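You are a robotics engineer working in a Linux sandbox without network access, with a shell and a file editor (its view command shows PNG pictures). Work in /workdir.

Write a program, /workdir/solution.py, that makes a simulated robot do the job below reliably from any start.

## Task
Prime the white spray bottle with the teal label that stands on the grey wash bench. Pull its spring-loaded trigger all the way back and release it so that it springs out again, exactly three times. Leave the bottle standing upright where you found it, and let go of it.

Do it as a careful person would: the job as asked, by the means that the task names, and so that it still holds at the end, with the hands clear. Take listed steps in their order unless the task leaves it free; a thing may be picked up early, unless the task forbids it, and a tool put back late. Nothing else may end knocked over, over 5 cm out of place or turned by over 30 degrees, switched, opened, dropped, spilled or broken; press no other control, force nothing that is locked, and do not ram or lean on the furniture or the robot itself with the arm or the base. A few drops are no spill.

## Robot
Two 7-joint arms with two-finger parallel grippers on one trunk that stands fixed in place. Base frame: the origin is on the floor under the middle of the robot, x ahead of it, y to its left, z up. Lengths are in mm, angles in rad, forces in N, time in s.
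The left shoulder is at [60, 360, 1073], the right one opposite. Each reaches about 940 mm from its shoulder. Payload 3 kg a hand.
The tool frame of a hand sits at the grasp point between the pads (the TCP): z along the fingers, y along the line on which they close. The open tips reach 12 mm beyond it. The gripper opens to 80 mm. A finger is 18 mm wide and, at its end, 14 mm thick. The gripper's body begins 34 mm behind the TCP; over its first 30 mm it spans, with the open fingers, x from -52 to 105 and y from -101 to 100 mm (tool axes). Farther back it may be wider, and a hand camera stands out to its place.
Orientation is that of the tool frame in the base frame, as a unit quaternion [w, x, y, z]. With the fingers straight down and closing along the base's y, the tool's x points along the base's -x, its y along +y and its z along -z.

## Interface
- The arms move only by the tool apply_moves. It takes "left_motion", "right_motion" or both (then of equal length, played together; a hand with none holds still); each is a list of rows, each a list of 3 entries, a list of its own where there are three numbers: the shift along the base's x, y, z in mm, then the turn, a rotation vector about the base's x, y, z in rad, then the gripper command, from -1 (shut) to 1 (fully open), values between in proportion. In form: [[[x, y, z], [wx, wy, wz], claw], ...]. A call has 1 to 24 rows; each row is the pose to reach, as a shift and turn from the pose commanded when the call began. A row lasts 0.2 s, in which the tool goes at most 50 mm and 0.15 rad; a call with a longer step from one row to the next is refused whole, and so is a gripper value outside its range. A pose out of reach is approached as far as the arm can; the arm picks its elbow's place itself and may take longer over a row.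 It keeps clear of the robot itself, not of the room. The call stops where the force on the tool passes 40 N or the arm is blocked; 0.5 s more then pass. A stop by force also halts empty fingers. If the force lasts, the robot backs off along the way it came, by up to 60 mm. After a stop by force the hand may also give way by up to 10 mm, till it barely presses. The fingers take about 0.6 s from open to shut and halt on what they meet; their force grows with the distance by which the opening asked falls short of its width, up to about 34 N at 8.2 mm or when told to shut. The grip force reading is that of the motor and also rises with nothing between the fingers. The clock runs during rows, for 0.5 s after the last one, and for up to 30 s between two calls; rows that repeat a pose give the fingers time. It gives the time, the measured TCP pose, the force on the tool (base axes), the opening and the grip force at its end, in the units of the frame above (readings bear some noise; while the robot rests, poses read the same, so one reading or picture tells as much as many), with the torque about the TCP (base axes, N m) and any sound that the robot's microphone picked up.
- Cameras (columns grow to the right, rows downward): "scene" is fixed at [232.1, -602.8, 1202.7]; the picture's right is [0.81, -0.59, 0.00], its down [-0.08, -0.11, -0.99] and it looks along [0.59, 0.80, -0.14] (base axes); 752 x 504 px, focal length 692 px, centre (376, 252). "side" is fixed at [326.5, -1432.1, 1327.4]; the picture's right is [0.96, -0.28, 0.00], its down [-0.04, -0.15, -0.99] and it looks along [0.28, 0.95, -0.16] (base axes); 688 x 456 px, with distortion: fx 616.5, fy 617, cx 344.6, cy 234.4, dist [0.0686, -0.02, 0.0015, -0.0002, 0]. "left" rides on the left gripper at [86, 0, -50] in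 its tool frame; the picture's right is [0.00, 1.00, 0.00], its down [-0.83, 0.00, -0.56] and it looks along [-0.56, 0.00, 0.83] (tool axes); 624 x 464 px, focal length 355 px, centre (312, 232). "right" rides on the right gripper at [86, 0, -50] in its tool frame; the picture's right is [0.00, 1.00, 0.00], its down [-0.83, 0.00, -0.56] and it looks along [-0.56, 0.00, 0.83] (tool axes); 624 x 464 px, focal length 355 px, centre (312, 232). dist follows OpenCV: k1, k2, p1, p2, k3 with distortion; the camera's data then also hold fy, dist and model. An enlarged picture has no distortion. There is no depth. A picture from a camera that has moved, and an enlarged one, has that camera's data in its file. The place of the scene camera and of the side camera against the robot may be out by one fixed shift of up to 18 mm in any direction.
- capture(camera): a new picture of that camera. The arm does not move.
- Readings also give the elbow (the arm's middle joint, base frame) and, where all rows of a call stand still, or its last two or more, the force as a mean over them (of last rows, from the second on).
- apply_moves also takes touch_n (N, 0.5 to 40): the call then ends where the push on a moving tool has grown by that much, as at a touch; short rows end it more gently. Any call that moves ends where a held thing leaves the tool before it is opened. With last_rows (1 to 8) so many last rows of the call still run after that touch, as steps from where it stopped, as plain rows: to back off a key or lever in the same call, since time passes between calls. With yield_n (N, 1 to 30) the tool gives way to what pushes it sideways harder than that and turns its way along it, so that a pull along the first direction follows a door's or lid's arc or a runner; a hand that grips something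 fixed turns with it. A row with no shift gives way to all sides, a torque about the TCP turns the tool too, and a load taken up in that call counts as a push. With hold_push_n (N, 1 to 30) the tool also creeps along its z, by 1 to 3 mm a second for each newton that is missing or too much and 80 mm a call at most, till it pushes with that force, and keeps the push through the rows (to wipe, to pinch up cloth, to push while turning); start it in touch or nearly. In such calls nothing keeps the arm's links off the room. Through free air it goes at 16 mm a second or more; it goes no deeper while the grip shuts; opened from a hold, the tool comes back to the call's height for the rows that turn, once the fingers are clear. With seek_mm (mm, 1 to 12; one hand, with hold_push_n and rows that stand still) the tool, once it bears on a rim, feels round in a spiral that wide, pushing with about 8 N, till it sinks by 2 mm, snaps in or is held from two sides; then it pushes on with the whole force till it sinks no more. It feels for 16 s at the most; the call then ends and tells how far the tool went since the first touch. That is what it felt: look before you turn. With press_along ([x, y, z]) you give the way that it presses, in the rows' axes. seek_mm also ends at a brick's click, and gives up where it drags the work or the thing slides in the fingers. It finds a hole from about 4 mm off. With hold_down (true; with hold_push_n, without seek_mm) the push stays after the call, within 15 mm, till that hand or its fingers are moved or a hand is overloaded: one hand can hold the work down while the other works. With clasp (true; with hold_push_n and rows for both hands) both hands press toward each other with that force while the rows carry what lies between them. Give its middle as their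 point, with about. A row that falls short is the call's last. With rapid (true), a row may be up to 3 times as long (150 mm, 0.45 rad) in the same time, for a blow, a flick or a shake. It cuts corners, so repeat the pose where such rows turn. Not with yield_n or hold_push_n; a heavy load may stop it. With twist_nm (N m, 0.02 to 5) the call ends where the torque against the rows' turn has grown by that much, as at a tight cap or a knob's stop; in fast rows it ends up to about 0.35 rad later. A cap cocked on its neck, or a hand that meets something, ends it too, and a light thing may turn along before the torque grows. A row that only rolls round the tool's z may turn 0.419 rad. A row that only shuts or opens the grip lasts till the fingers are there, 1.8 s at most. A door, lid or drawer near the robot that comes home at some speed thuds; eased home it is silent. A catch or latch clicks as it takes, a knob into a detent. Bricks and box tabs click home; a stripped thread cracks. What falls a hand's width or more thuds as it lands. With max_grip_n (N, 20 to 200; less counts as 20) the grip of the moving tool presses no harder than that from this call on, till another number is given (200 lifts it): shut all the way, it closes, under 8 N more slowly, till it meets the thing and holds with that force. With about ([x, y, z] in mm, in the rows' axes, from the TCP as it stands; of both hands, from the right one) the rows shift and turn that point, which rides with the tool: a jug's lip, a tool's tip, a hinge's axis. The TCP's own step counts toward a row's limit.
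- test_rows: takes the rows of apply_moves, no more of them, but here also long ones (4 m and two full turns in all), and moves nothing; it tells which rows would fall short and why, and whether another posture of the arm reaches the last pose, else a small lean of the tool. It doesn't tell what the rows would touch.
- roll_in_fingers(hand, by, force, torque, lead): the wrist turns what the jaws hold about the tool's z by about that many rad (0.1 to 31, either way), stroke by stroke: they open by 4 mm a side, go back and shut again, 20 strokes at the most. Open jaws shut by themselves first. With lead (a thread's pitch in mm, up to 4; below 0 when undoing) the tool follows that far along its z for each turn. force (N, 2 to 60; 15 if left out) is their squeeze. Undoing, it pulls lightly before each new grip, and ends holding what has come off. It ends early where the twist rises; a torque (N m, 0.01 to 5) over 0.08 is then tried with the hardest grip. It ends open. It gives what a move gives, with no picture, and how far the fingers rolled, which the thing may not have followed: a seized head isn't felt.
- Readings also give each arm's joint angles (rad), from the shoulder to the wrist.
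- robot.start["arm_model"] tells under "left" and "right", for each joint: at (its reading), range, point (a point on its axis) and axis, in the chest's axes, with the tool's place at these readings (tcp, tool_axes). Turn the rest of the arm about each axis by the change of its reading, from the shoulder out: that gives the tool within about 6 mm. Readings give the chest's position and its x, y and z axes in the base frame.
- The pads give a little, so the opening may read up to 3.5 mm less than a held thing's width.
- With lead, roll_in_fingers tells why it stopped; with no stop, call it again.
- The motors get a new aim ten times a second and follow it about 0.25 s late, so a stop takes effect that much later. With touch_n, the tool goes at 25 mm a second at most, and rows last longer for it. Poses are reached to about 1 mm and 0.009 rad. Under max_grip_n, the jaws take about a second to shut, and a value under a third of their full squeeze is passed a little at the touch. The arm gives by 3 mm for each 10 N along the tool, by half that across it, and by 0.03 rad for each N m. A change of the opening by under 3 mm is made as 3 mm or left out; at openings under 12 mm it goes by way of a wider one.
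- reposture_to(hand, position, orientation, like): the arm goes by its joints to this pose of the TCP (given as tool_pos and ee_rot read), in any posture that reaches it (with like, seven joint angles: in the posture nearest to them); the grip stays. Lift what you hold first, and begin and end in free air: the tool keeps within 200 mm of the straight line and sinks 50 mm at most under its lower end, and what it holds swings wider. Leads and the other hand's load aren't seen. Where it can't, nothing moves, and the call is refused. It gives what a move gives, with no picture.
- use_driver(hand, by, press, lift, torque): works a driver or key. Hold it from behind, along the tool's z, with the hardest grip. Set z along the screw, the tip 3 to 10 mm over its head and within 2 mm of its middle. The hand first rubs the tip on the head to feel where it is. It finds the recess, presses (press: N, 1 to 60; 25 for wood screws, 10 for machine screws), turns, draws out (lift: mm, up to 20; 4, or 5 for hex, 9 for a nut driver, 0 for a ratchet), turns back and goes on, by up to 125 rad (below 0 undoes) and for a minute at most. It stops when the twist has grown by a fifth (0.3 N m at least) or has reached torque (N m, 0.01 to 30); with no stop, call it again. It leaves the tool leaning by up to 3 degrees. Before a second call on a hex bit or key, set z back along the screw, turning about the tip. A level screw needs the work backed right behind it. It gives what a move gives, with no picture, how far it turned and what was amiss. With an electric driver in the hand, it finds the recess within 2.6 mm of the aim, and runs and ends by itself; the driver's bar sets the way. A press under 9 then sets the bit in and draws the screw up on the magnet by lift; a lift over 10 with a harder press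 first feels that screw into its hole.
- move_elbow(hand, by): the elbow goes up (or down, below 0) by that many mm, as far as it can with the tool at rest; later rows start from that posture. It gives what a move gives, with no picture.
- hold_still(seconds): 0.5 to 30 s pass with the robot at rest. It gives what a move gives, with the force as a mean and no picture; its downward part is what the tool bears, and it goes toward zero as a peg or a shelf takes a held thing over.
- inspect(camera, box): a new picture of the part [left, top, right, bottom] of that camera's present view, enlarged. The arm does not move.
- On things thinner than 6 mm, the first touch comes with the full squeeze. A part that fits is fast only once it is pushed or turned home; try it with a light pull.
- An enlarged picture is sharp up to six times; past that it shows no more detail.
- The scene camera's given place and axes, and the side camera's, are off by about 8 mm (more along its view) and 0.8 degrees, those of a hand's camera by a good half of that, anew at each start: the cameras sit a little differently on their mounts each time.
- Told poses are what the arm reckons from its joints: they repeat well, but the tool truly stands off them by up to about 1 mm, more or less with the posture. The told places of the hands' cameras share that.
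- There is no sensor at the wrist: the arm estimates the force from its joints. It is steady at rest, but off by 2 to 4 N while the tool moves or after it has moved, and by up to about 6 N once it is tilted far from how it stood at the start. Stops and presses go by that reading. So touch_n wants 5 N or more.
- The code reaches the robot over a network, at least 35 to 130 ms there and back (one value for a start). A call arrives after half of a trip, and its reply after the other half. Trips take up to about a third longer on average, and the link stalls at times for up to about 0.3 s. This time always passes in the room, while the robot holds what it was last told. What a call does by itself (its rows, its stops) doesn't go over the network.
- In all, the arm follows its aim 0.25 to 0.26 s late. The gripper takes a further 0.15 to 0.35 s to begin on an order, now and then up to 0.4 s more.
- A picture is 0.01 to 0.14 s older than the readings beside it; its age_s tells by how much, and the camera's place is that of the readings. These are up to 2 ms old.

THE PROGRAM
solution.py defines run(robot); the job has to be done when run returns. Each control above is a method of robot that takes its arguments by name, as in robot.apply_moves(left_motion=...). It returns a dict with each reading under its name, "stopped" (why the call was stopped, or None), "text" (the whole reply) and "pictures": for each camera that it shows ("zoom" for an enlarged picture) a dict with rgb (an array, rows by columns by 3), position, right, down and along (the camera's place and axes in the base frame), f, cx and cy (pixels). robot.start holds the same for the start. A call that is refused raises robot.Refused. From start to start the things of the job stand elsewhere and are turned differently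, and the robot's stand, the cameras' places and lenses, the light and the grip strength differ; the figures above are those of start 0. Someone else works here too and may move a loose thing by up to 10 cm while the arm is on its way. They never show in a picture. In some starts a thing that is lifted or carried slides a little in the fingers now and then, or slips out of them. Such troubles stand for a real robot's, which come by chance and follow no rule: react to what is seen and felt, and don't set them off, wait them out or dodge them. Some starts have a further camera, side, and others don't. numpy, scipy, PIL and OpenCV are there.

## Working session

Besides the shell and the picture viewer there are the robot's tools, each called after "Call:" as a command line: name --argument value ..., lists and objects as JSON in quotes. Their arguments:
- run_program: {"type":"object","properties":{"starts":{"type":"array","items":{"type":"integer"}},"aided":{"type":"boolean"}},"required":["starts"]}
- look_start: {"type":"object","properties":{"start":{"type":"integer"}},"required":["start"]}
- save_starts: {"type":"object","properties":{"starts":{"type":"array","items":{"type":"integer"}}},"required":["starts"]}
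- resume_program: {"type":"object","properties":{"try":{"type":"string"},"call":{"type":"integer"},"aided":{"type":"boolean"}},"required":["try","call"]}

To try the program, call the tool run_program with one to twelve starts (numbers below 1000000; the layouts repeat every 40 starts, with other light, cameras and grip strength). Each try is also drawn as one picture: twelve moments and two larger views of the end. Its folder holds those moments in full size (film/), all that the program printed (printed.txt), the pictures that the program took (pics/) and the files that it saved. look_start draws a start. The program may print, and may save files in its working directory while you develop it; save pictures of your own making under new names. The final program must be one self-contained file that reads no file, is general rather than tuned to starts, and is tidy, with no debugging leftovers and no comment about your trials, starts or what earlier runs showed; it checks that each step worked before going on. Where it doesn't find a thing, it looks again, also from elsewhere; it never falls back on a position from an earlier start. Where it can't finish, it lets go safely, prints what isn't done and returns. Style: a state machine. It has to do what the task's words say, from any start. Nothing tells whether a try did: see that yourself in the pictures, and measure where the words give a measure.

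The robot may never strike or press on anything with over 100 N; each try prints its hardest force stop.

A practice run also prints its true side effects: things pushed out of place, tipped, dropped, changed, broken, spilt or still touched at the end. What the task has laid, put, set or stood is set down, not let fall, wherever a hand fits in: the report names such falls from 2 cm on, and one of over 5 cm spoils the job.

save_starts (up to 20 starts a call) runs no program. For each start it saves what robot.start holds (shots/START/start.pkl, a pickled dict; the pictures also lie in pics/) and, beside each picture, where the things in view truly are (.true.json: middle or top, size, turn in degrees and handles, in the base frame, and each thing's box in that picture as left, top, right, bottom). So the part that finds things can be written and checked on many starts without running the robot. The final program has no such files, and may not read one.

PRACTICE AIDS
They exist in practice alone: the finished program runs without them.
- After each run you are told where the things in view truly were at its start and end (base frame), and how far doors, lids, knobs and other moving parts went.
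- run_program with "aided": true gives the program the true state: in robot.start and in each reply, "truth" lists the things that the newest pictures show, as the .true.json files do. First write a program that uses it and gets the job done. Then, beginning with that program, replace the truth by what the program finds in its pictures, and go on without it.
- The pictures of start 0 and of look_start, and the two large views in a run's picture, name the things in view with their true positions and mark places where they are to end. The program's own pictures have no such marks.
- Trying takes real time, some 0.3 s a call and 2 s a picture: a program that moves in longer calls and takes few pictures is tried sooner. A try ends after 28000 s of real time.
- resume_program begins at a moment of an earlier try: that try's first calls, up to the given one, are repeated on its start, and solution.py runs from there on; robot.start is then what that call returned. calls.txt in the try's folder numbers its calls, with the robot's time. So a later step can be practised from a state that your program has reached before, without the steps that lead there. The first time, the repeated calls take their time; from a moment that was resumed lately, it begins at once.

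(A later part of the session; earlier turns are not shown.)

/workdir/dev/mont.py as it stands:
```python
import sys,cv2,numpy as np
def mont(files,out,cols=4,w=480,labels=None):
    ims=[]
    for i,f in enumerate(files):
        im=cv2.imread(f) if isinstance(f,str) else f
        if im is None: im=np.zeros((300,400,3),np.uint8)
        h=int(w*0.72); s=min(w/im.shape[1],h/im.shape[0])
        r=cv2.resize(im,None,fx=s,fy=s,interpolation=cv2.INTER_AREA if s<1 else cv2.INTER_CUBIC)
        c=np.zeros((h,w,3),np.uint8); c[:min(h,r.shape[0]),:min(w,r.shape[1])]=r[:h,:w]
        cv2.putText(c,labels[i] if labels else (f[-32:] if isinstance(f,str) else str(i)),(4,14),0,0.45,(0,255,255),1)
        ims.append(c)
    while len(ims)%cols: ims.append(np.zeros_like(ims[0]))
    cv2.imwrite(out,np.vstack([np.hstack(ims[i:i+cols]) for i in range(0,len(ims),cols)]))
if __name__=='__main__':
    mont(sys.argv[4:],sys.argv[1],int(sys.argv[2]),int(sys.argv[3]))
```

Call:
run_program --starts '[1,2,4,5,10,11,14,18,20,28]' --aided true

```text
start 1: the program ran to its end; ended at 40 s after 39 calls; force stops 0; side effects: none; picture: runs/006_start1/film.png
truly, at the start (base frame, mm): spray bottle trigger middle [807.0, -29.0, 1085.0], turned to -0.0 degrees (shut 0.0, open 20.0); spray bottle middle [833.0, -55.0, 995.0], turned -45.0 degrees; washing machine start button middle [543.0, 211.0, 760.0], slid to -0.0 (shut 0.0, open 2.0); washing machine power button middle [469.0, 285.0, 760.0], slid to -0.0 (shut 0.0, open 2.0)
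truly, at the end (base frame, mm): spray bottle trigger middle [803.0, -29.0, 1085.0], turned to -0.0 degrees (shut 0.0, open 20.0); spray bottle middle [830.0, -55.0, 995.0], turned -44.0 degrees; washing machine start button middle [543.0, 211.0, 760.0], slid to -0.0 (shut 0.0, open 2.0); nail brush middle [1032.0, -42.0, 877.0], turned -35.0 degrees; washing machine power button middle [469.0, 285.0, 760.0], slid to -0.0 (shut 0.0, open 2.0)
truly, parts that move: spray bottle trigger turns from 0 (shut) to 20 (open) degrees: -0 at the start, -0 to 20 on the way, -0 at the end; washing machine start button slides from 0 (shut) to 2 (open) mm: -0 at the start, -0 to -0 on the way, -0 at the end; washing machine power button slides from 0 (shut) to 2 (open) mm: -0 at the start, -0 to -0 on the way, -0 at the end
 52.4 29.6 None
go right [ 828.  -50. 1069.] err [ 0.5  0.5 -0.4] 0.008 None [0.901, 0.747, -0.738, 1.518, 2.374, 0.763, -2.094] [0.4, -0.7, 2.1] []
   52.4 29.2 None
go right [ 826.3  -48.3 1069. ] err [ 0.1 -0.2  0.4] 0.007 None [0.904, 0.738, -0.735, 1.527, 2.377, 0.761, -2.089] [-0.2, 0.7, 1.9] []
   56.8 11.3 click
go right [ 824.5  -46.5 1069. ] err [-0.5 -0.3 -0.1] 0.004 None [0.908, 0.733, -0.735, 1.536, 2.388, 0.764, -2.107] [-1.1, -0.4, 2.0] []
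   60.1 9.7 None
go right [ 823.8  -45.8 1069. ] err [-0.3  0.3  0.3] 0.009 None [0.908, 0.733, -0.731, 1.534, 2.382, 0.759, -2.094] [1.0, -0.9, 2.9] []
   68.0 0.1 None
go right [ 823.8  -45.8 1069. ] err [0.4 0.1 0.4] 0.003 None [0.909, 0.735, -0.735, 1.531, 2.377, 0.756, -2.1] [-1.0, 1.8, 2.6] []
go right [ 719.3 -150.2 1095. ] err [-0.7 -0.1 -0.6] 0.005 None [1.004, 0.271, -0.826, 2.061, 2.251, 0.822, -2.327] [0.2, 1.5, 2.4] []
S end 79.9 0.1 [(-0.0, [803.0, -29.0, 1085.0], None, None), (None, [830.0, -55.0, 995.0], 0, -44.0)] []
------------------------------------------------------------------------------------------------------------------------------------------------------------------------------------------------------------------------------------------------------------------------------------------------------------------------------------------------------------------------------------------------------------------------------------------------------------------------------------------------------------------------------------------------------------------------------------------------------------------------------------------------------------------------------------------------------------------------------------------------------------------------------------------------------------------------------------------------------------------------------------------------------------------------------------------------------------------------------------------------------------------------------------------------------------------------------------------------------------------------------------------------------------------------------------------------------------------------------------------------------------------------------------------------------------------------------------------------------------------------------------------------------------------------------------------------------------------------------------------------------------------------------------------------------------

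start 2: the program ran to its end; ended at 47 s after 39 calls; force stops 0; side effects: none; picture: runs/006_start2/film.png
truly, at the start (base frame, mm): spray bottle trigger middle [877.0, -29.0, 1085.0], turned to -0.0 degrees (shut 0.0, open 20.0); washing machine start button middle [614.0, 211.0, 760.0], slid to -0.0 (shut 0.0, open 2.0); washing machine power button middle [539.0, 285.0, 760.0], slid to -0.0 (shut 0.0, open 2.0); spray bottle middle [903.0, -55.0, 995.0], turned -45.0 degrees
truly, at the end (base frame, mm): spray bottle trigger middle [872.0, -17.0, 1086.0], turned to -0.0 degrees (shut 0.0, open 20.0); spray bottle middle [897.0, -44.0, 996.0], turned -39.0 degrees; nail brush middle [1103.0, -42.0, 877.0], turned -35.0 degrees; washing machine start button middle [614.0, 211.0, 760.0], slid to -0.0 (shut 0.0, open 2.0); washing machine power button middle [539.0, 285.0, 760.0], slid to -0.0 (shut 0.0, open 2.0)
truly, parts that move: spray bottle trigger turns from 0 (shut) to 20 (open) degrees: -0 at the start, -0 to 20 on the way, -0 at the end; washing machine start button slides from 0 (shut) to 2 (open) mm: -0 at the start, -0 to -0 on the way, -0 at the end; washing machine power button slides from 0 (shut) to 2 (open) mm: -0 at the start, -0 to -0 on the way, -0 at the end
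.11, 2.182, 0.634, -1.967] [-1.0, 1.4, -5.4] []
   50.7 19.5 None
go right [ 896.3  -48.3 1069. ] err [-0.1 -0.7  1.9] 0.006 None [0.604, 0.906, -0.464, 1.121, 2.176, 0.639, -1.969] [0.0, 0.7, -5.5] []
   56.4 11.3 None
go right [ 894.5  -46.5 1069. ] err [-0.7  0.4 -0.5] 0.004 None [0.611, 0.904, -0.459, 1.127, 2.187, 0.627, -1.977] [0.1, 1.7, -3.7] []
   58.8 7.1 None
go right [ 893.8  -45.8 1069. ] err [ 0.6  1.1 -0.2] 0.009 None [0.606, 0.906, -0.456, 1.124, 2.189, 0.639, -1.977] [-1.7, 3.0, -2.5] []
   68.5 1.1 None
go right [ 893.8  -45.8 1069. ] err [ 0.  -0.1 -0.8] 0.004 None [0.609, 0.904, -0.459, 1.127, 2.182, 0.628, -1.972] [-0.8, 3.1, -3.4] []
go right [ 789.3 -150.2 1095. ] err [-0.  -0.9  0.4] 0.008 None [0.623, 0.417, -0.478, 1.799, 2.19, 0.789, -2.253] [-0.7, 1.0, -3.5] []
MOVED [ 903.  -55. 1069.] [ 898.  -47. 1069.] [-0.77  0.64  0.  ] 47.0 [789.3, -151.1, 1095.4]
S end 80.0 0.0 [(-0.0, [867.0, -23.0, 1085.0], None, None), (None, [895.0, -47.0, 995.0], 1, -39.0)] []
---------------------------------------------------------------------------------------------------------------------------------------------------------------------------------------------------------------------------------------------------------------------------------------------------------------------------------------------------------------------------------------------------------------------------------------------------------------------------------------------------------------------------------------------------------------------------------------------------------------------------------------------------------------------------------------------------------------------------------------------------------------------------------------------------------------------------------------------------------------------------------------------------------------------------------------------------------------------------------------------------------------------------------------------------------------------------------------------------------------------------------------------------------------------------------------------------------------------------------------------------------------------------------------------------------------------------------------------------------------------------------------------------------------------------------------------------------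---------------------------------------------------------------------------------------------------

start 4: the program ran to its end; ended at 45 s after 39 calls; force stops 0; side effects: spray was pushed out of place; spray is still touched; picture: runs/006_start4/film.png
truly, at the start (base frame, mm): spray bottle trigger middle [842.0, 6.0, 1085.0], turned to -0.0 degrees (shut 0.0, open 20.0); washing machine start button middle [578.0, 246.0, 760.0], slid to -0.0 (shut 0.0, open 2.0); washing machine power button middle [504.0, 320.0, 760.0], slid to -0.0 (shut 0.0, open 2.0)
truly, at the end (base frame, mm): spray bottle trigger middle [814.0, -82.0, 1078.0], turned to -0.0 degrees (shut 0.0, open 20.0); spray bottle middle [790.0, -140.0, 1004.0], turned -109.0 degrees; nail brush middle [1068.0, -7.0, 877.0], turned -35.0 degrees; washing machine start button middle [578.0, 246.0, 760.0], slid to -0.0 (shut 0.0, open 2.0); washing machine power button middle [504.0, 320.0, 760.0], slid to -0.0 (shut 0.0, open 2.0)
truly, parts that move: spray bottle trigger turns from 0 (shut) to 20 (open) degrees: -0 at the start, -0 to 20 on the way, -0 at the end; washing machine start button slides from 0 (shut) to 2 (open) mm: -0 at the start, -0 to -0 on the way, -0 at the end; washing machine power button slides from 0 (shut) to 2 (open) mm: -0 at the start, -0 to -0 on the way, -0 at the end
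72, 2.417, 0.728, -1.918] [-0.5, -0.1, -5.6] []
   50.5 19.3 None
go right [ 861.3  -12.3 1069. ] err [-0.4 -0.4  0.9] 0.005 None [0.92, 0.946, -0.84, 1.285, 2.424, 0.73, -1.922] [0.5, -0.8, -7.0] []
   54.7 10.5 None
go right [ 859.5  -10.5 1069. ] err [-0.2  0.1 -0.9] 0.007 None [0.92, 0.946, -0.834, 1.288, 2.423, 0.737, -1.927] [-1.5, 0.1, -0.8] []
   63.1 0.8 None
go right [ 858.8   -9.8 1069. ] err [ 0.5 -0.7  0.2] 0.006 None [0.925, 0.946, -0.838, 1.285, 2.414, 0.721, -1.916] [-1.4, 0.3, -3.6] []
   68.3 0.4 None
go right [ 858.8   -9.8 1069. ] err [-1.1  0.4  0. ] 0.001 None [0.929, 0.942, -0.836, 1.293, 2.428, 0.724, -1.934] [0.4, 0.2, -2.8] []
go right [ 754.3 -114.2 1095. ] err [ 0.2  0.1 -3.1] 0.012 None [1.127, 0.492, -0.967, 1.915, 2.33, 0.871, -2.176] [-0.3, -0.2, -10.7] []
MOVED [ 869.  -20. 1069.] [ 804. -112. 1069.] [0.33 0.94 0.  ] 45.1 [754.5, -114.1, 1091.9]
S end 80.1 0.1 [(-0.0, [813.0, -82.0, 1077.0], None, None), (None, [788.0, -141.0, 1004.0], 19, -108.0)] []
---------------------------------------------------------------------------------------------------------------------------------------------------------------------------------------------------------------------------------------------------------------------------------------------------------------------------------------------------------------------------------------------------------------------------------------------------------------------------------------------------------------------------------------------------------------------------------------------------------------------------------------------------------------------------------------------------------------------------------------------------------------------------------------------------------------------------------------------------------------------------------------------------------------------------------------------------------------------------------------------------------------------------------------------------------------------------------------------------------------------------------------------------------------------------------------------------------------------------------------------------------------------------------------------------------------------------------------------------------------------------------------------------------------------------------------------------------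---------------------------------------------------------------------------------------------------

start 5: the program ran to its end; ended at 46 s after 39 calls; force stops 0; side effects: spray was pushed out of place; spray is still touched; picture: runs/006_start5/film.png
truly, at the start (base frame, mm): spray bottle trigger middle [842.0, 77.0, 1085.0], turned to -0.0 degrees (shut 0.0, open 20.0); spray bottle middle [868.0, 51.0, 995.0], turned -45.0 degrees; washing machine start button middle [578.0, 317.0, 760.0], slid to -0.0 (shut 0.0, open 2.0)
truly, at the end (base frame, mm): spray bottle trigger middle [807.0, -8.0, 1083.0], turned to -0.0 degrees (shut 0.0, open 20.0); spray bottle middle [793.0, -63.0, 1004.0], turned -102.0 degrees; nail brush middle [1068.0, 64.0, 877.0], turned -35.0 degrees; washing machine start button middle [578.0, 317.0, 760.0], slid to -0.0 (shut 0.0, open 2.0)
truly, parts that move: spray bottle trigger turns from 0 (shut) to 20 (open) degrees: -0 at the start, -0 to 20 on the way, -0 at the end; washing machine start button slides from 0 (shut) to 2 (open) mm: -0 at the start, -0 to -0 on the way, -0 at the end
0.956, -0.318, 0.984, 2.169, 0.421, -1.998] [1.5, 2.6, -0.5] []
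   50.3 28.7 None
go right [ 861.3   57.7 1069. ] err [-0.5 -1.3 -0.2] 0.01 None [0.668, 0.946, -0.316, 0.997, 2.187, 0.408, -2.023] [4.5, 1.2, -4.2] []
   56.9 10.0 None
go right [ 859.5   59.5 1069. ] err [-0.1  0.3 -0.9] 0.009 None [0.665, 0.946, -0.309, 0.998, 2.185, 0.421, -2.016] [2.2, 3.1, 1.7] []
   63.2 1.1 None
go right [ 858.8   60.2 1069. ] err [0.4 0.2 0.1] 0.001 None [0.668, 0.948, -0.311, 0.993, 2.187, 0.41, -2.021] [3.1, 2.9, 1.5] []
   68.2 1.1 None
go right [ 858.8   60.2 1069. ] err [-0.4  0.2  0.5] 0.003 None [0.67, 0.942, -0.311, 0.998, 2.19, 0.41, -2.026] [2.6, 0.8, -1.2] []
go right [ 754.3  -44.2 1095. ] err [ 0.1 -1.3 -4.3] 0.014 None [0.668, 0.401, -0.307, 1.77, 2.339, 0.59, -2.372] [4.4, 0.8, -7.6] []
MOVED [ 867.   50. 1069.] [ 800.  -40. 1069.] [0.22 0.98 0.  ] 46.0 [754.4, -45.5, 1090.7]
S end 80.0 0.1 [(-0.0, [806.0, -9.0, 1079.0], None, None), (None, [789.0, -67.0, 1003.0], 17, -102.0)] []
-------------------------------------------------------------------------------------------------------------------------------------------------------------------------------------------------------------------------------------------------------------------------------------------------------------------------------------------------------------------------------------------------------------------------------------------------------------------------------------------------------------------------------------------------------------------------------------------------------------------------------------------------------------------------------------------------------------------------------------------------------------------------------------------------------------------------------------------------------------------------------------------------------------------------------------------------------------------------------------------------------------------------------------------------------------------------------------------------------------------------------------------------------------------------------------------------------------------------------------------------------------------------------------------------------------------------------------------------------------------------------------------------------------------------------------------------------------------------------------------------------------------------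-----------------------------------

start 10: the program ran to its end; ended at 45 s after 39 calls; force stops 0; side effects: spray was pushed out of place; spray is still touched; picture: runs/006_start10/film.png
truly, at the start (base frame, mm): spray bottle trigger middle [807.0, 42.0, 1085.0], turned to -0.0 degrees (shut 0.0, open 20.0); spray bottle middle [833.0, 16.0, 995.0], turned -45.0 degrees; washing machine start button middle [543.0, 281.0, 760.0], slid to -0.0 (shut 0.0, open 2.0)
truly, at the end (base frame, mm): spray bottle trigger middle [766.0, -41.0, 1084.0], turned to -0.0 degrees (shut 0.0, open 20.0); spray bottle middle [755.0, -96.0, 1005.0], turned -99.0 degrees; nail brush middle [1032.0, 28.0, 877.0], turned -35.0 degrees; washing machine start button middle [543.0, 281.0, 760.0], slid to -0.0 (shut 0.0, open 2.0)
truly, parts that move: spray bottle trigger turns from 0 (shut) to 20 (open) degrees: -0 at the start, -0 to 20 on the way, -0 at the end; washing machine start button slides from 0 (shut) to 2 (open) mm: -0 at the start, -0 to -0 on the way, -0 at the end
.162] [-1.2, 1.1, 1.4] []
   50.2 24.2 None
go right [ 826.3   22.7 1069. ] err [0.1 0.7 1.2] 0.009 None [0.782, 0.763, -0.464, 1.335, 2.334, 0.552, -2.14] [0.7, 0.4, -2.5] []
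   56.1 9.1 None
go right [ 824.5   24.5 1069. ] err [-0.9 -0.2  2. ] 0.007 None [0.785, 0.756, -0.464, 1.347, 2.36, 0.56, -2.173] [-0.6, 1.4, 6.0] []
   59.8 6.1 None
go right [ 823.8   25.2 1069. ] err [ 0.   0.4 -1.5] 0.005 None [0.789, 0.763, -0.463, 1.342, 2.363, 0.546, -2.169] [-1.1, 1.5, 4.4] []
   68.2 0.9 None
go right [ 823.8   25.2 1069. ] err [ 0.  -0.3 -0.1] 0.003 None [0.785, 0.759, -0.463, 1.344, 2.349, 0.557, -2.162] [-0.8, 2.5, 3.8] []
go right [ 719.3  -79.2 1095. ] err [-0.5 -0.4 -4.1] 0.013 None [0.824, 0.286, -0.503, 1.962, 2.347, 0.67, -2.396] [-0.1, 0.7, -5.2] []
MOVED [ 833.   15. 1069.] [ 761.  -74. 1069.] [0.16 0.99 0.  ] 44.5 [718.8, -79.6, 1090.9]
S end 80.0 0.0 [(-0.0, [765.0, -42.0, 1079.0], None, None), (None, [750.0, -101.0, 1003.0], 17, -98.0)] ['head pan, tilt: [0.333, 0.501]']
------------------------------------------------------------------------------------------------------------------------------------------------------------------------------------------------------------------------------------------------------------------------------------------------------------------------------------------------------------------------------------------------------------------------------------------------------------------------------------------------------------------------------------------------------------------------------------------------------------------------------------------------------------------------------------------------------------------------------------------------------------------------------------------------------------------------------------------------------------------------------------------------------------------------------------------------------------------------------------------------------------------------------------------------------------------------------------------------------------------------------------------------------------------------------------------------------------------------------------------------------------------------------------------------------------------------------------------------------------------------------------------------------------------------------------------------------------------------------------------------------------------------------------------------------------

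start 11: the program ran to its end; ended at 41 s after 39 calls; force stops 0; side effects: spray was pushed out of place; spray is still touched; picture: runs/006_start11/film.png
truly, at the start (base frame, mm): spray bottle trigger middle [842.0, -64.0, 1085.0], turned to -0.0 degrees (shut 0.0, open 20.0); washing machine start button middle [578.0, 175.0, 760.0], slid to -0.0 (shut 0.0, open 2.0); washing machine power button middle [504.0, 249.0, 760.0], slid to -0.0 (shut 0.0, open 2.0); spray bottle middle [868.0, -90.0, 995.0], turned -45.0 degrees; washing machine program dial middle [389.0, 353.0, 776.0], turned to -0.0 degrees (shut 0.0, open 315.0); face cloth middle [996.0, 158.0, 869.0], its own corners [[1011.0, 339.0, 863.0], [825.0, 145.0, 863.0], [1007.0, 5.0, 863.0], [1159.0, 133.0, 863.0]], 73% lying open
truly, at the end (base frame, mm): spray bottle trigger middle [813.0, -151.0, 1081.0], turned to -0.0 degrees (shut 0.0, open 20.0); spray bottle middle [791.0, -206.0, 1004.0], turned -106.0 degrees; washing machine start button middle [578.0, 175.0, 760.0], slid to -0.0 (shut 0.0, open 2.0); washing machine power button middle [504.0, 249.0, 760.0], slid to -0.0 (shut 0.0, open 2.0); nail brush middle [1068.0, -78.0, 877.0], turned -35.0 degrees; washing machine program dial middle [389.0, 353.0, 776.0], turned to -0.0 degrees (shut 0.0, open 315.0); face cloth middle [996.0, 158.0, 869.0], its own corners [[1011.0, 339.0, 863.0], [825.0, 145.0, 863.0], [1007.0, 5.0, 863.0], [1159.0, 133.0, 863.0]], 73% lying open
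truly, parts that move: spray bottle trigger turns from 0 (shut) to 20 (open) degrees: -0 at the start, -0 to 20 on the way, -0 at the end; washing machine start button slides from 0 (shut) to 2 (open) mm: -0 at the start, -0 to -0 on the way, -0 at the end; washing machine power button slides from 0 (shut) to 2 (open) mm: -0 at the start, -0 to -0 on the way, -0 at the end; washing machine program dial turns from 0 (shut) to 315 (open) degrees: -0 at the start, -0 to -0 on the way, -0 at the end
592, 1.403, 2.271, 0.754, -2.072] [0.4, 3.2, -2.4] []
   49.9 20.7 None
go right [ 861.3  -83.3 1069. ] err [0.  0.2 1.6] 0.005 None [0.705, 0.763, -0.588, 1.41, 2.271, 0.761, -2.072] [1.2, 3.2, -4.8] []
   56.2 9.7 None
go right [ 859.5  -81.5 1069. ] err [-0.5  0.1  1.4] 0.006 None [0.71, 0.757, -0.586, 1.415, 2.267, 0.756, -2.073] [-0.2, 4.0, 2.5] []
   59.7 6.8 None
go right [ 858.8  -80.8 1069. ] err [ 0.4 -0.3 -1.3] 0.004 None [0.712, 0.761, -0.585, 1.415, 2.278, 0.749, -2.079] [0.1, 4.1, 0.9] []
   67.9 0.5 None
go right [ 858.8  -80.8 1069. ] err [ 0.3 -0.3 -0.9] 0.008 None [0.712, 0.759, -0.586, 1.417, 2.283, 0.749, -2.091] [0.6, 3.6, -0.8] []
go right [ 754.3 -185.2 1095. ] err [-0.8  0.  -4. ] 0.011 None [0.742, 0.325, -0.644, 1.967, 2.173, 0.866, -2.269] [-0.2, 2.1, -9.5] []
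MOVED [ 868.  -90. 1069.] [ 804. -182. 1069.] [0.3  0.95 0.  ] 41.1 [753.5, -185.2, 1091.0]
S end 80.0 0.1 [(-0.0, [813.0, -152.0, 1078.0], None, None), (None, [789.0, -209.0, 1003.0], 18, -106.0)] []
------------------------------------------------------------------------------------------------------------------------------------------------------------------------------------------------------------------------------------------------------------------------------------------------------------------------------------------------------------------------------------------------------------------------------------------------------------------------------------------------------------------------------------------------------------------------------------------------------------------------------------------------------------------------------------------------------------------------------------------------------------------------------------------------------------------------------------------------------------------------------------------------------------------------------------------------------------------------------------------------------------------------------------------------------------------------------------------------------------------------------------------------------------------------------------------------------------------------------------------------------------------------------------------------------------------------------------------------------------------------------------------------------------------------------------------------------------------------------------------------------------------------------------------------------------

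start 14: the program ran to its end; ended at 42 s after 39 calls; force stops 0; side effects: none; picture: runs/006_start14/film.png
truly, at the start (base frame, mm): spray bottle trigger middle [877.0, 42.0, 1085.0], turned to -0.0 degrees (shut 0.0, open 20.0); spray bottle middle [903.0, 16.0, 995.0], turned -45.0 degrees; washing machine start button middle [614.0, 281.0, 760.0], slid to -0.0 (shut 0.0, open 2.0); washing machine power button middle [539.0, 355.0, 760.0], slid to -0.0 (shut 0.0, open 2.0); washing machine program dial middle [424.0, 459.0, 776.0], turned to -0.0 degrees (shut 0.0, open 315.0)
truly, at the end (base frame, mm): spray bottle trigger middle [874.0, 43.0, 1085.0], turned to -0.0 degrees (shut 0.0, open 20.0); spray bottle middle [900.0, 17.0, 995.0], turned -44.0 degrees; washing machine start button middle [614.0, 281.0, 760.0], slid to -0.0 (shut 0.0, open 2.0); washing machine power button middle [539.0, 355.0, 760.0], slid to -0.0 (shut 0.0, open 2.0); nail brush middle [1103.0, 28.0, 877.0], turned -35.0 degrees; washing machine program dial middle [424.0, 459.0, 776.0], turned to -0.0 degrees (shut 0.0, open 315.0)
truly, parts that move: spray bottle trigger turns from 0 (shut) to 20 (open) degrees: -0 at the start, -0 to 20 on the way, -0 at the end; washing machine start button slides from 0 (shut) to 2 (open) mm: -0 at the start, -0 to -0 on the way, -0 at the end; washing machine power button slides from 0 (shut) to 2 (open) mm: -0 at the start, -0 to -0 on the way, -0 at the end; washing machine program dial turns from 0 (shut) to 315 (open) degrees: -0 at the start, -0 to -0 on the way, -0 at the end
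  51.8 37.8 None
go right [ 898.   21. 1069.] err [ 0.3 -1.  -0.2] 0.005 None [0.597, 1.051, -0.356, 0.85, 2.084, 0.464, -1.873] [1.1, -0.9, 3.7] []
   51.8 38.2 None
go right [ 896.3   22.7 1069. ] err [-0.2  0.2  0.1] 0.007 None [0.602, 1.047, -0.358, 0.855, 2.075, 0.459, -1.868] [3.0, -0.5, -1.1] []
   57.2 10.9 None
go right [ 894.5   24.5 1069. ] err [-0.3  1.5  0.7] 0.009 None [0.602, 1.042, -0.351, 0.862, 2.079, 0.469, -1.868] [0.9, 0.5, 3.1] []
   63.2 3.2 click
go right [ 893.8   25.2 1069. ] err [ 0.  -0.5  0.1] 0.009 None [0.604, 1.037, -0.349, 0.869, 2.084, 0.461, -1.871] [1.3, 0.6, 3.5] []
   68.3 0.6 None
go right [ 893.8   25.2 1069. ] err [ 0.1 -0.7 -0.1] 0.004 None [0.602, 1.037, -0.347, 0.869, 2.091, 0.461, -1.887] [1.8, 0.6, 4.0] []
go right [ 789.3  -79.2 1095. ] err [-0.1 -0.1 -0.1] 0.003 None [0.592, 0.457, -0.314, 1.695, 2.238, 0.642, -2.288] [1.7, 0.5, 3.5] []
S end 79.9 0.0 [(-0.0, [874.0, 43.0, 1085.0], None, None), (None, [900.0, 17.0, 995.0], 0, -44.0)] []
---------------------------------------------------------------------------------------------------------------------------------------------------------------------------------------------------------------------------------------------------------------------------------------------------------------------------------------------------------------------------------------------------------------------------------------------------------------------------------------------------------------------------------------------------------------------------------------------------------------------------------------------------------------------------------------------------------------------------------------------------------------------------------------------------------------------------------------------------------------------------------------------------------------------------------------------------------------------------------------------------------------------------------------------------------------------------------------------------------------------------------------------------------------------------------------------------------------------------------------------------------------------------------------------------------------------------------------------------------------------------------------------------------------------------------------------------------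---------------------------------------------------------------------------------------------------

start 18: the program ran to its end; ended at 44 s after 39 calls; force stops 0; side effects: spray was pushed out of place; spray is still touched; picture: runs/006_start18/film.png
truly, at the start (base frame, mm): spray bottle trigger middle [877.0, 42.0, 1085.0], turned to -0.0 degrees (shut 0.0, open 20.0); washing machine start button middle [614.0, 281.0, 760.0], slid to -0.0 (shut 0.0, open 2.0); washing machine power button middle [539.0, 356.0, 760.0], slid to -0.0 (shut 0.0, open 2.0); spray bottle middle [903.0, 16.0, 995.0], turned -45.0 degrees; washing machine program dial middle [424.0, 459.0, 776.0], turned to -0.0 degrees (shut 0.0, open 315.0)
truly, at the end (base frame, mm): spray bottle trigger middle [814.0, -42.0, 1093.0], turned to -0.0 degrees (shut 0.0, open 20.0); spray bottle middle [826.0, -88.0, 1008.0], turned -84.0 degrees; washing machine start button middle [614.0, 281.0, 760.0], slid to -0.0 (shut 0.0, open 2.0); nail brush middle [1103.0, 28.0, 877.0], turned -35.0 degrees; washing machine power button middle [539.0, 356.0, 760.0], slid to -0.0 (shut 0.0, open 2.0); washing machine program dial middle [424.0, 459.0, 776.0], turned to -0.0 degrees (shut 0.0, open 315.0)
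truly, parts that move: spray bottle trigger turns from 0 (shut) to 20 (open) degrees: -0 at the start, -0 to 20 on the way, -0 at the end; washing machine start button slides from 0 (shut) to 2 (open) mm: -0 at the start, -0 to -0 on the way, -0 at the end; washing machine power button slides from 0 (shut) to 2 (open) mm: -0 at the start, -0 to -0 on the way, -0 at the end; washing machine program dial turns from 0 (shut) to 315 (open) degrees: -0 at the start, -0 to -0 on the way, -0 at the end
38, 0.887, 2.307, 0.586, -1.756] [0.5, 2.9, -3.0] []
   50.3 33.6 None
go right [ 896.3   22.7 1069. ] err [-0.8 -0.1  0.4] 0.005 None [0.77, 1.115, -0.737, 0.906, 2.313, 0.586, -1.777] [0.3, 2.8, -8.3] []
   57.0 8.9 None
go right [ 894.5   24.5 1069. ] err [ 0.6 -0.   1.6] 0.007 None [0.773, 1.117, -0.735, 0.899, 2.311, 0.571, -1.768] [0.7, 1.9, -4.1] []
   60.7 7.9 None
go right [ 893.8   25.2 1069. ] err [-0.8  0.4  0.6] 0.01 None [0.775, 1.11, -0.731, 0.913, 2.306, 0.585, -1.763] [-0.6, 3.1, -0.3] []
   68.1 0.5 None
go right [ 893.8   25.2 1069. ] err [ 0.2  0.1 -1. ] 0.007 None [0.775, 1.115, -0.731, 0.904, 2.316, 0.571, -1.775] [0.6, 2.7, -2.1] []
go right [ 789.3  -79.2 1095. ] err [-0.4 -0.8 -4.1] 0.014 None [0.972, 0.569, -0.787, 1.733, 2.342, 0.792, -2.15] [0.4, 1.2, -9.7] []
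MOVED [ 902.   17. 1069.] [ 817.  -78. 1069.] [-0.12  0.99  0.  ] 43.9 [788.9, -80.0, 1090.9]
S end 79.9 0.1 [(-0.0, [813.0, -44.0, 1086.0], None, None), (None, [818.0, -97.0, 1005.0], 12, -83.0)] []
------------------------------------------------------------------------------------------------------------------------------------------------------------------------------------------------------------------------------------------------------------------------------------------------------------------------------------------------------------------------------------------------------------------------------------------------------------------------------------------------------------------------------------------------------------------------------------------------------------------------------------------------------------------------------------------------------------------------------------------------------------------------------------------------------------------------------------------------------------------------------------------------------------------------------------------------------------------------------------------------------------------------------------------------------------------------------------------------------------------------------------------------------------------------------------------------------------------------------------------------------------------------------------------------------------------------------------------------------------------------------------------------------------------------------------------------------------------------------------------------------------------------------------------------------------

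start 20: the program ran to its end; ended at 45 s after 39 calls; force stops 0; side effects: spray was pushed out of place; spray is still touched; picture: runs/006_start20/film.png
truly, at the start (base frame, mm): spray bottle trigger middle [842.0, -64.0, 1085.0], turned to -0.0 degrees (shut 0.0, open 20.0); spray bottle middle [868.0, -90.0, 995.0], turned -45.0 degrees; washing machine start button middle [578.0, 175.0, 760.0], slid to -0.0 (shut 0.0, open 2.0); washing machine power button middle [504.0, 249.0, 760.0], slid to -0.0 (shut 0.0, open 2.0); hand towel middle [587.0, 545.0, 861.0], its own corners [[342.0, 489.0, 853.0], [349.0, 484.0, 859.0], [350.0, 479.0, 864.0], [359.0, 496.0, 870.0]], 26% lying open; washing machine program dial middle [389.0, 353.0, 776.0], turned to -0.0 degrees (shut 0.0, open 315.0)
truly, at the end (base frame, mm): spray bottle trigger middle [834.0, -162.0, 1091.0], turned to -0.0 degrees (shut 0.0, open 20.0); spray bottle middle [804.0, -200.0, 1006.0], turned -124.0 degrees; washing machine start button middle [578.0, 175.0, 760.0], slid to -0.0 (shut 0.0, open 2.0); washing machine power button middle [504.0, 249.0, 760.0], slid to -0.0 (shut 0.0, open 2.0); hand towel middle [587.0, 545.0, 861.0], its own corners [[342.0, 489.0, 853.0], [349.0, 484.0, 859.0], [350.0, 479.0, 864.0], [359.0, 496.0, 870.0]], 26% lying open; nail brush middle [1068.0, -78.0, 877.0], turned -35.0 degrees; washing machine program dial middle [389.0, 353.0, 776.0], turned to -0.0 degrees (shut 0.0, open 315.0)
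truly, parts that move: spray bottle trigger turns from 0 (shut) to 20 (open) degrees: -0 at the start, -0 to 20 on the way, -0 at the end; washing machine start button slides from 0 (shut) to 2 (open) mm: -0 at the start, -0 to -0 on the way, -0 at the end; washing machine power button slides from 0 (shut) to 2 (open) mm: -0 at the start, -0 to -0 on the way, -0 at the end; washing machine program dial turns from 0 (shut) to 315 (open) degrees: -0 at the start, -0 to -0 on the way, -0 at the end
763, -0.567, 1.4, 2.255, 0.749, -2.073] [0.6, 1.7, 1.5] []
   50.6 39.5 None
go right [ 861.3  -83.3 1069. ] err [0.1 0.3 0.6] 0.004 None [0.691, 0.756, -0.564, 1.407, 2.265, 0.749, -2.084] [2.5, 2.4, -4.3] []
   55.9 9.2 None
go right [ 859.5  -81.5 1069. ] err [-0.3  0.4  1.3] 0.007 None [0.696, 0.75, -0.562, 1.414, 2.269, 0.737, -2.084] [1.7, 2.6, 5.2] []
   60.5 7.0 None
go right [ 858.8  -80.8 1069. ] err [ 0.3 -0.4 -1.2] 0.005 None [0.693, 0.754, -0.56, 1.414, 2.265, 0.749, -2.087] [0.9, 4.7, 3.8] []
   68.4 1.0 None
go right [ 858.8  -80.8 1069. ] err [-0.2 -0.7 -0.2] 0.002 None [0.695, 0.75, -0.56, 1.417, 2.265, 0.747, -2.089] [1.5, 4.4, 0.4] []
go right [ 754.3 -185.2 1095. ] err [-0.2 -0.9 -4.3] 0.016 None [0.716, 0.321, -0.616, 1.967, 2.173, 0.857, -2.272] [0.7, 0.3, -8.4] []
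MOVED [ 868.  -91. 1069.] [ 814. -193. 1069.] [0.56 0.83 0.  ] 45.1 [754.1, -186.1, 1090.7]
S end 80.1 0.0 [(-0.0, [833.0, -164.0, 1085.0], None, None), (None, [799.0, -207.0, 1004.0], 13, -124.0)] []
------------------------------------------------------------------------------------------------------------------------------------------------------------------------------------------------------------------------------------------------------------------------------------------------------------------------------------------------------------------------------------------------------------------------------------------------------------------------------------------------------------------------------------------------------------------------------------------------------------------------------------------------------------------------------------------------------------------------------------------------------------------------------------------------------------------------------------------------------------------------------------------------------------------------------------------------------------------------------------------------------------------------------------------------------------------------------------------------------------------------------------------------------------------------------------------------------------------------------------------------------------------------------------------------------------------------------------------------------------------------------------------------------------------------------------------------------------------------------------------------------------------------------------------------------------

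start 28: the program ran to its end; ended at 46 s after 39 calls; force stops 0; side effects: spray was pushed out of place; spray is still touched; picture: runs/006_start28/film.png
truly, at the start (base frame, mm): spray bottle trigger middle [807.0, 42.0, 1085.0], turned to -0.0 degrees (shut 0.0, open 20.0); spray bottle middle [833.0, 16.0, 995.0], turned -45.0 degrees; washing machine start button middle [543.0, 281.0, 760.0], slid to -0.0 (shut 0.0, open 2.0); washing machine power button middle [469.0, 356.0, 760.0], slid to -0.0 (shut 0.0, open 2.0)
truly, at the end (base frame, mm): spray bottle trigger middle [750.0, -39.0, 1092.0], turned to -0.0 degrees (shut 0.0, open 20.0); spray bottle middle [759.0, -86.0, 1008.0], turned -87.0 degrees; nail brush middle [1032.0, 28.0, 877.0], turned -35.0 degrees; washing machine start button middle [543.0, 281.0, 760.0], slid to -0.0 (shut 0.0, open 2.0); washing machine power button middle [469.0, 356.0, 760.0], slid to -0.0 (shut 0.0, open 2.0)
truly, parts that move: spray bottle trigger turns from 0 (shut) to 20 (open) degrees: -0 at the start, -0 to 20 on the way, -0 at the end; washing machine start button slides from 0 (shut) to 2 (open) mm: -0 at the start, -0 to -0 on the way, -0 at the end; washing machine power button slides from 0 (shut) to 2 (open) mm: -0 at the start, -0 to -0 on the way, -0 at the end
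628, 1.347, 2.386, 0.611, -2.08] [-1.6, 0.6, -4.9] []
   49.0 33.8 None
go right [ 826.3   22.7 1069. ] err [-0.2  0.8  0.6] 0.006 None [0.89, 0.806, -0.627, 1.353, 2.402, 0.609, -2.094] [0.2, 1.1, -5.0] []
   55.8 9.0 None
go right [ 824.5   24.5 1069. ] err [-0.3 -0.4  1.4] 0.004 None [0.894, 0.801, -0.627, 1.358, 2.388, 0.602, -2.084] [-1.2, 2.2, 2.4] []
   62.4 2.4 None
go right [ 823.8   25.2 1069. ] err [-0.3 -0.6 -1.7] 0.006 None [0.895, 0.803, -0.627, 1.361, 2.403, 0.607, -2.103] [-1.5, 2.5, 1.5] []
   68.6 0.8 None
go right [ 823.8   25.2 1069. ] err [0.1 0.6 0.2] 0.007 None [0.894, 0.803, -0.623, 1.358, 2.405, 0.609, -2.096] [-1.1, 1.3, 0.0] []
go right [ 719.3  -79.2 1095. ] err [-0.2 -1.5 -3.9] 0.011 None [0.99, 0.318, -0.688, 1.972, 2.365, 0.709, -2.36] [-3.5, -1.3, -7.3] []
MOVED [ 831.   15. 1069.] [ 751.  -75. 1069.] [-0.06  1.    0.  ] 46.1 [719.1, -80.7, 1091.1]
S end 79.7 0.3 [(-0.0, [749.0, -40.0, 1085.0], None, None), (None, [753.0, -96.0, 1005.0], 12, -87.0)] []
---------------------------------------------------------------------------------------------------------------------------------------------------------------------------------------------------------------------------------------------------------------------------------------------------------------------------------------------------------------------------------------------------------------------------------------------------------------------------------------------------------------------------------------------------------------------------------------------------------------------------------------------------------------------------------------------------------------------------------------------------------------------------------------------------------------------------------------------------------------------------------------------------------------------------------------------------------------------------------------------------------------------------------------------------------------------------------------------------------------------------------------------------------------------------------------------------------------------------------------------------------------------------------------------------------------------------------------------------------------------------------------------------------------------------------------------------------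---------------------------------------------------------------------------------------------------
```

```bash
cd /workdir; grep -v '^-----' runs/006_start11/printed.txt | sed -E 's/\[[-0-9., ]{36,}\] //' | cut -c1-190 | tail -n +5 | head -60; grep MOVED runs/006*/printed.txt | cut -c1-120; python3 dev/mont.py dev/m.png 3 560 $(ls runs/006_start11/pics/*png | tail -n 6)
```

```text
go right [ 858.8  -80.8 1069. ] err [-0.1  0.4 -0.5] 0.003 None [-0.2, 2.5, 0.4] []
go right [ 858.8  -80.8 1069. ] err [ 0.7 -0.2 -0.6] 0.003 None [-0.2, 2.4, 0.4] []
go right [ 859.5  -81.5 1069. ] err [-0.5  1.1  0.3] 0.011 None [-0.3, 2.5, 0.4] []
   63.2 3.8 None
go right [ 861.3  -83.3 1069. ] err [ 0.6 -1.1  0.2] 0.002 stopped in row 1 (right hand): the held thing left the tool; the commanded pose is now the measured one [0.4, 2.6, -1.1] []
   55.4 11.2 click
go right [ 863.  -85. 1069.] err [0.1 0.2 0.2] 0.004 None [0.6, 3.1, 0.7] []
   52.3 24.8 None
go right [ 863.  -85. 1069.] err [-0.   0.2  0.2] 0.007 None [0.5, 3.0, 0.6] []
   52.3 24.9 None
S pulled 52.3 24.9 [(20.0, [848.0, -70.0, 1086.0], None, None), (None, [867.0, -90.0, 995.0], 1, -44.0)] []
go right [ 861.3  -83.3 1069. ] err [-0.1 -0.3 -1.2] 0.008 None [1.2, 1.5, -2.0] []
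   56.9 11.0 None
go right [ 859.5  -81.5 1069. ] err [-0.5 -0.   0. ] 0.005 None [0.2, 3.2, -2.0] []
   60.1 3.2 None
go right [ 858.8  -80.8 1069. ] err [ 0.5 -0.1  1.2] 0.013 None [0.4, 2.9, 0.5] []
   68.2 0.6 None
S released 68.2 0.6 [(-0.0, [840.0, -63.0, 1086.0], None, None), (None, [865.0, -89.0, 995.0], 0, -44.0)] []
go right [ 859.5  -81.5 1069. ] err [-0.4  0.1 -0.1] 0.008 None [0.2, 2.9, 1.2] []
   62.8 1.5 None
go right [ 861.3  -83.3 1069. ] err [ 0.5 -0.3 -0.9] 0.003 stopped in row 1 (right hand): the held thing left the tool; the commanded pose is now the measured one [0.5, 1.6, -1.8] []
   55.0 10.2 click
go right [ 863.  -85. 1069.] err [ 0.3  0.2 -0.9] 0.005 stopped in row 1 (right hand): the held thing left the tool; the commanded pose is now the measured one [1.0, 2.4, -2.4] []
   51.5 11.6 None
go right [ 863.  -85. 1069.] err [ 0.5 -0.2 -0.8] 0.003 None [1.5, 2.2, -2.6] []
   51.5 24.2 None
go right [ 861.3  -83.3 1069. ] err [-0.6  0.5  0.2] 0.006 None [1.3, 1.4, -6.8] []
   56.6 9.5 None
go right [ 859.5  -81.5 1069. ] err [-0.5  0.2  2.6] 0.004 None [0.2, 2.6, 1.6] []
   62.8 0.8 None
go right [ 858.8  -80.8 1069. ] err [ 0.3 -0.  -1.2] 0.007 None [0.2, 2.8, 1.1] []
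   68.2 0.6 None
go right [ 859.5  -81.5 1069. ] err [ 0.1 -0.8 -0.8] 0.002 None [-0.4, 3.0, 0.1] []
   62.4 0.7 None
go right [ 861.3  -83.3 1069. ] err [ 0.1  0.7 -0.2] 0.004 stopped in row 1 (right hand): the held thing left the tool; the commanded pose is now the measured one [0.4, 3.3, 0.0] []
   60.1 7.0 click
go right [ 863.  -85. 1069.] err [-0.5  0.  -0.9] 0.005 stopped in row 1 (right hand): the held thing left the tool; the commanded pose is now the measured one [-0.1, 3.3, -0.5] []
   51.9 9.4 None
go right [ 863.  -85. 1069.] err [ 0.2  0.1 -1.1] 0.006 None [0.4, 3.2, -2.4] []
   49.9 20.7 None
go right [ 861.3  -83.3 1069. ] err [0.  0.2 1.6] 0.005 None [1.2, 3.2, -4.8] []
   56.2 9.7 None
go right [ 859.5  -81.5 1069. ] err [-0.5  0.1  1.4] 0.006 None [-0.2, 4.0, 2.5] []
   59.7 6.8 None
go right [ 858.8  -80.8 1069. ] err [ 0.4 -0.3 -1.3] 0.004 None [0.1, 4.1, 0.9] []
   67.9 0.5 None
go right [ 858.8  -80.8 1069. ] err [ 0.3 -0.3 -0.9] 0.008 None [0.6, 3.6, -0.8] []
go right [ 754.3 -185.2 1095. ] err [-0.8  0.  -4. ] 0.011 None [-0.2, 2.1, -9.5] []
MOVED [ 868.  -90. 1069.] [ 804. -182. 1069.] [0.3  0.95 0.  ] 41.1 [753.5, -185.2, 1091.0]
S end 80.0 0.1 [(-0.0, [813.0, -152.0, 1078.0], None, None), (None, [789.0, -209.0, 1003.0], 18, -106.0)] []
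runs/006_start10/printed.txt:MOVED [ 833.   15. 1069.] [ 761.  -74. 1069.] [0.16 0.99 0.  ] 44.5 [718.8, -79.6, 1090.9]
runs/006_start11/printed.txt:MOVED [ 868.  -90. 1069.] [ 804. -182. 1069.] [0.3  0.95 0.  ] 41.1 [753.5, -185.2, 1091.0]
runs/006_start18/printed.txt:MOVED [ 902.   17. 1069.] [ 817.  -78. 1069.] [-0.12  0.99  0.  ] 43.9 [788.9, -80.0, 1090.
runs/006_start2/printed.txt:MOVED [ 903.  -55. 1069.] [ 898.  -47. 1069.] [-0.77  0.64  0.  ] 47.0 [789.3, -151.1, 1095.
runs/006_start20/printed.txt:MOVED [ 868.  -91. 1069.] [ 814. -193. 1069.] [0.56 0.83 0.  ] 45.1 [754.1, -186.1, 1090.7]
runs/006_start28/printed.txt:MOVED [ 831.   15. 1069.] [ 751.  -75. 1069.] [-0.06  1.    0.  ] 46.1 [719.1, -80.7, 1091.
runs/006_start4/printed.txt:MOVED [ 869.  -20. 1069.] [ 804. -112. 1069.] [0.33 0.94 0.  ] 45.1 [754.5, -114.1, 1091.9]
runs/006_start5/printed.txt:MOVED [ 867.   50. 1069.] [ 800.  -40. 1069.] [0.22 0.98 0.  ] 46.0 [754.4, -45.5, 1090.7]
```

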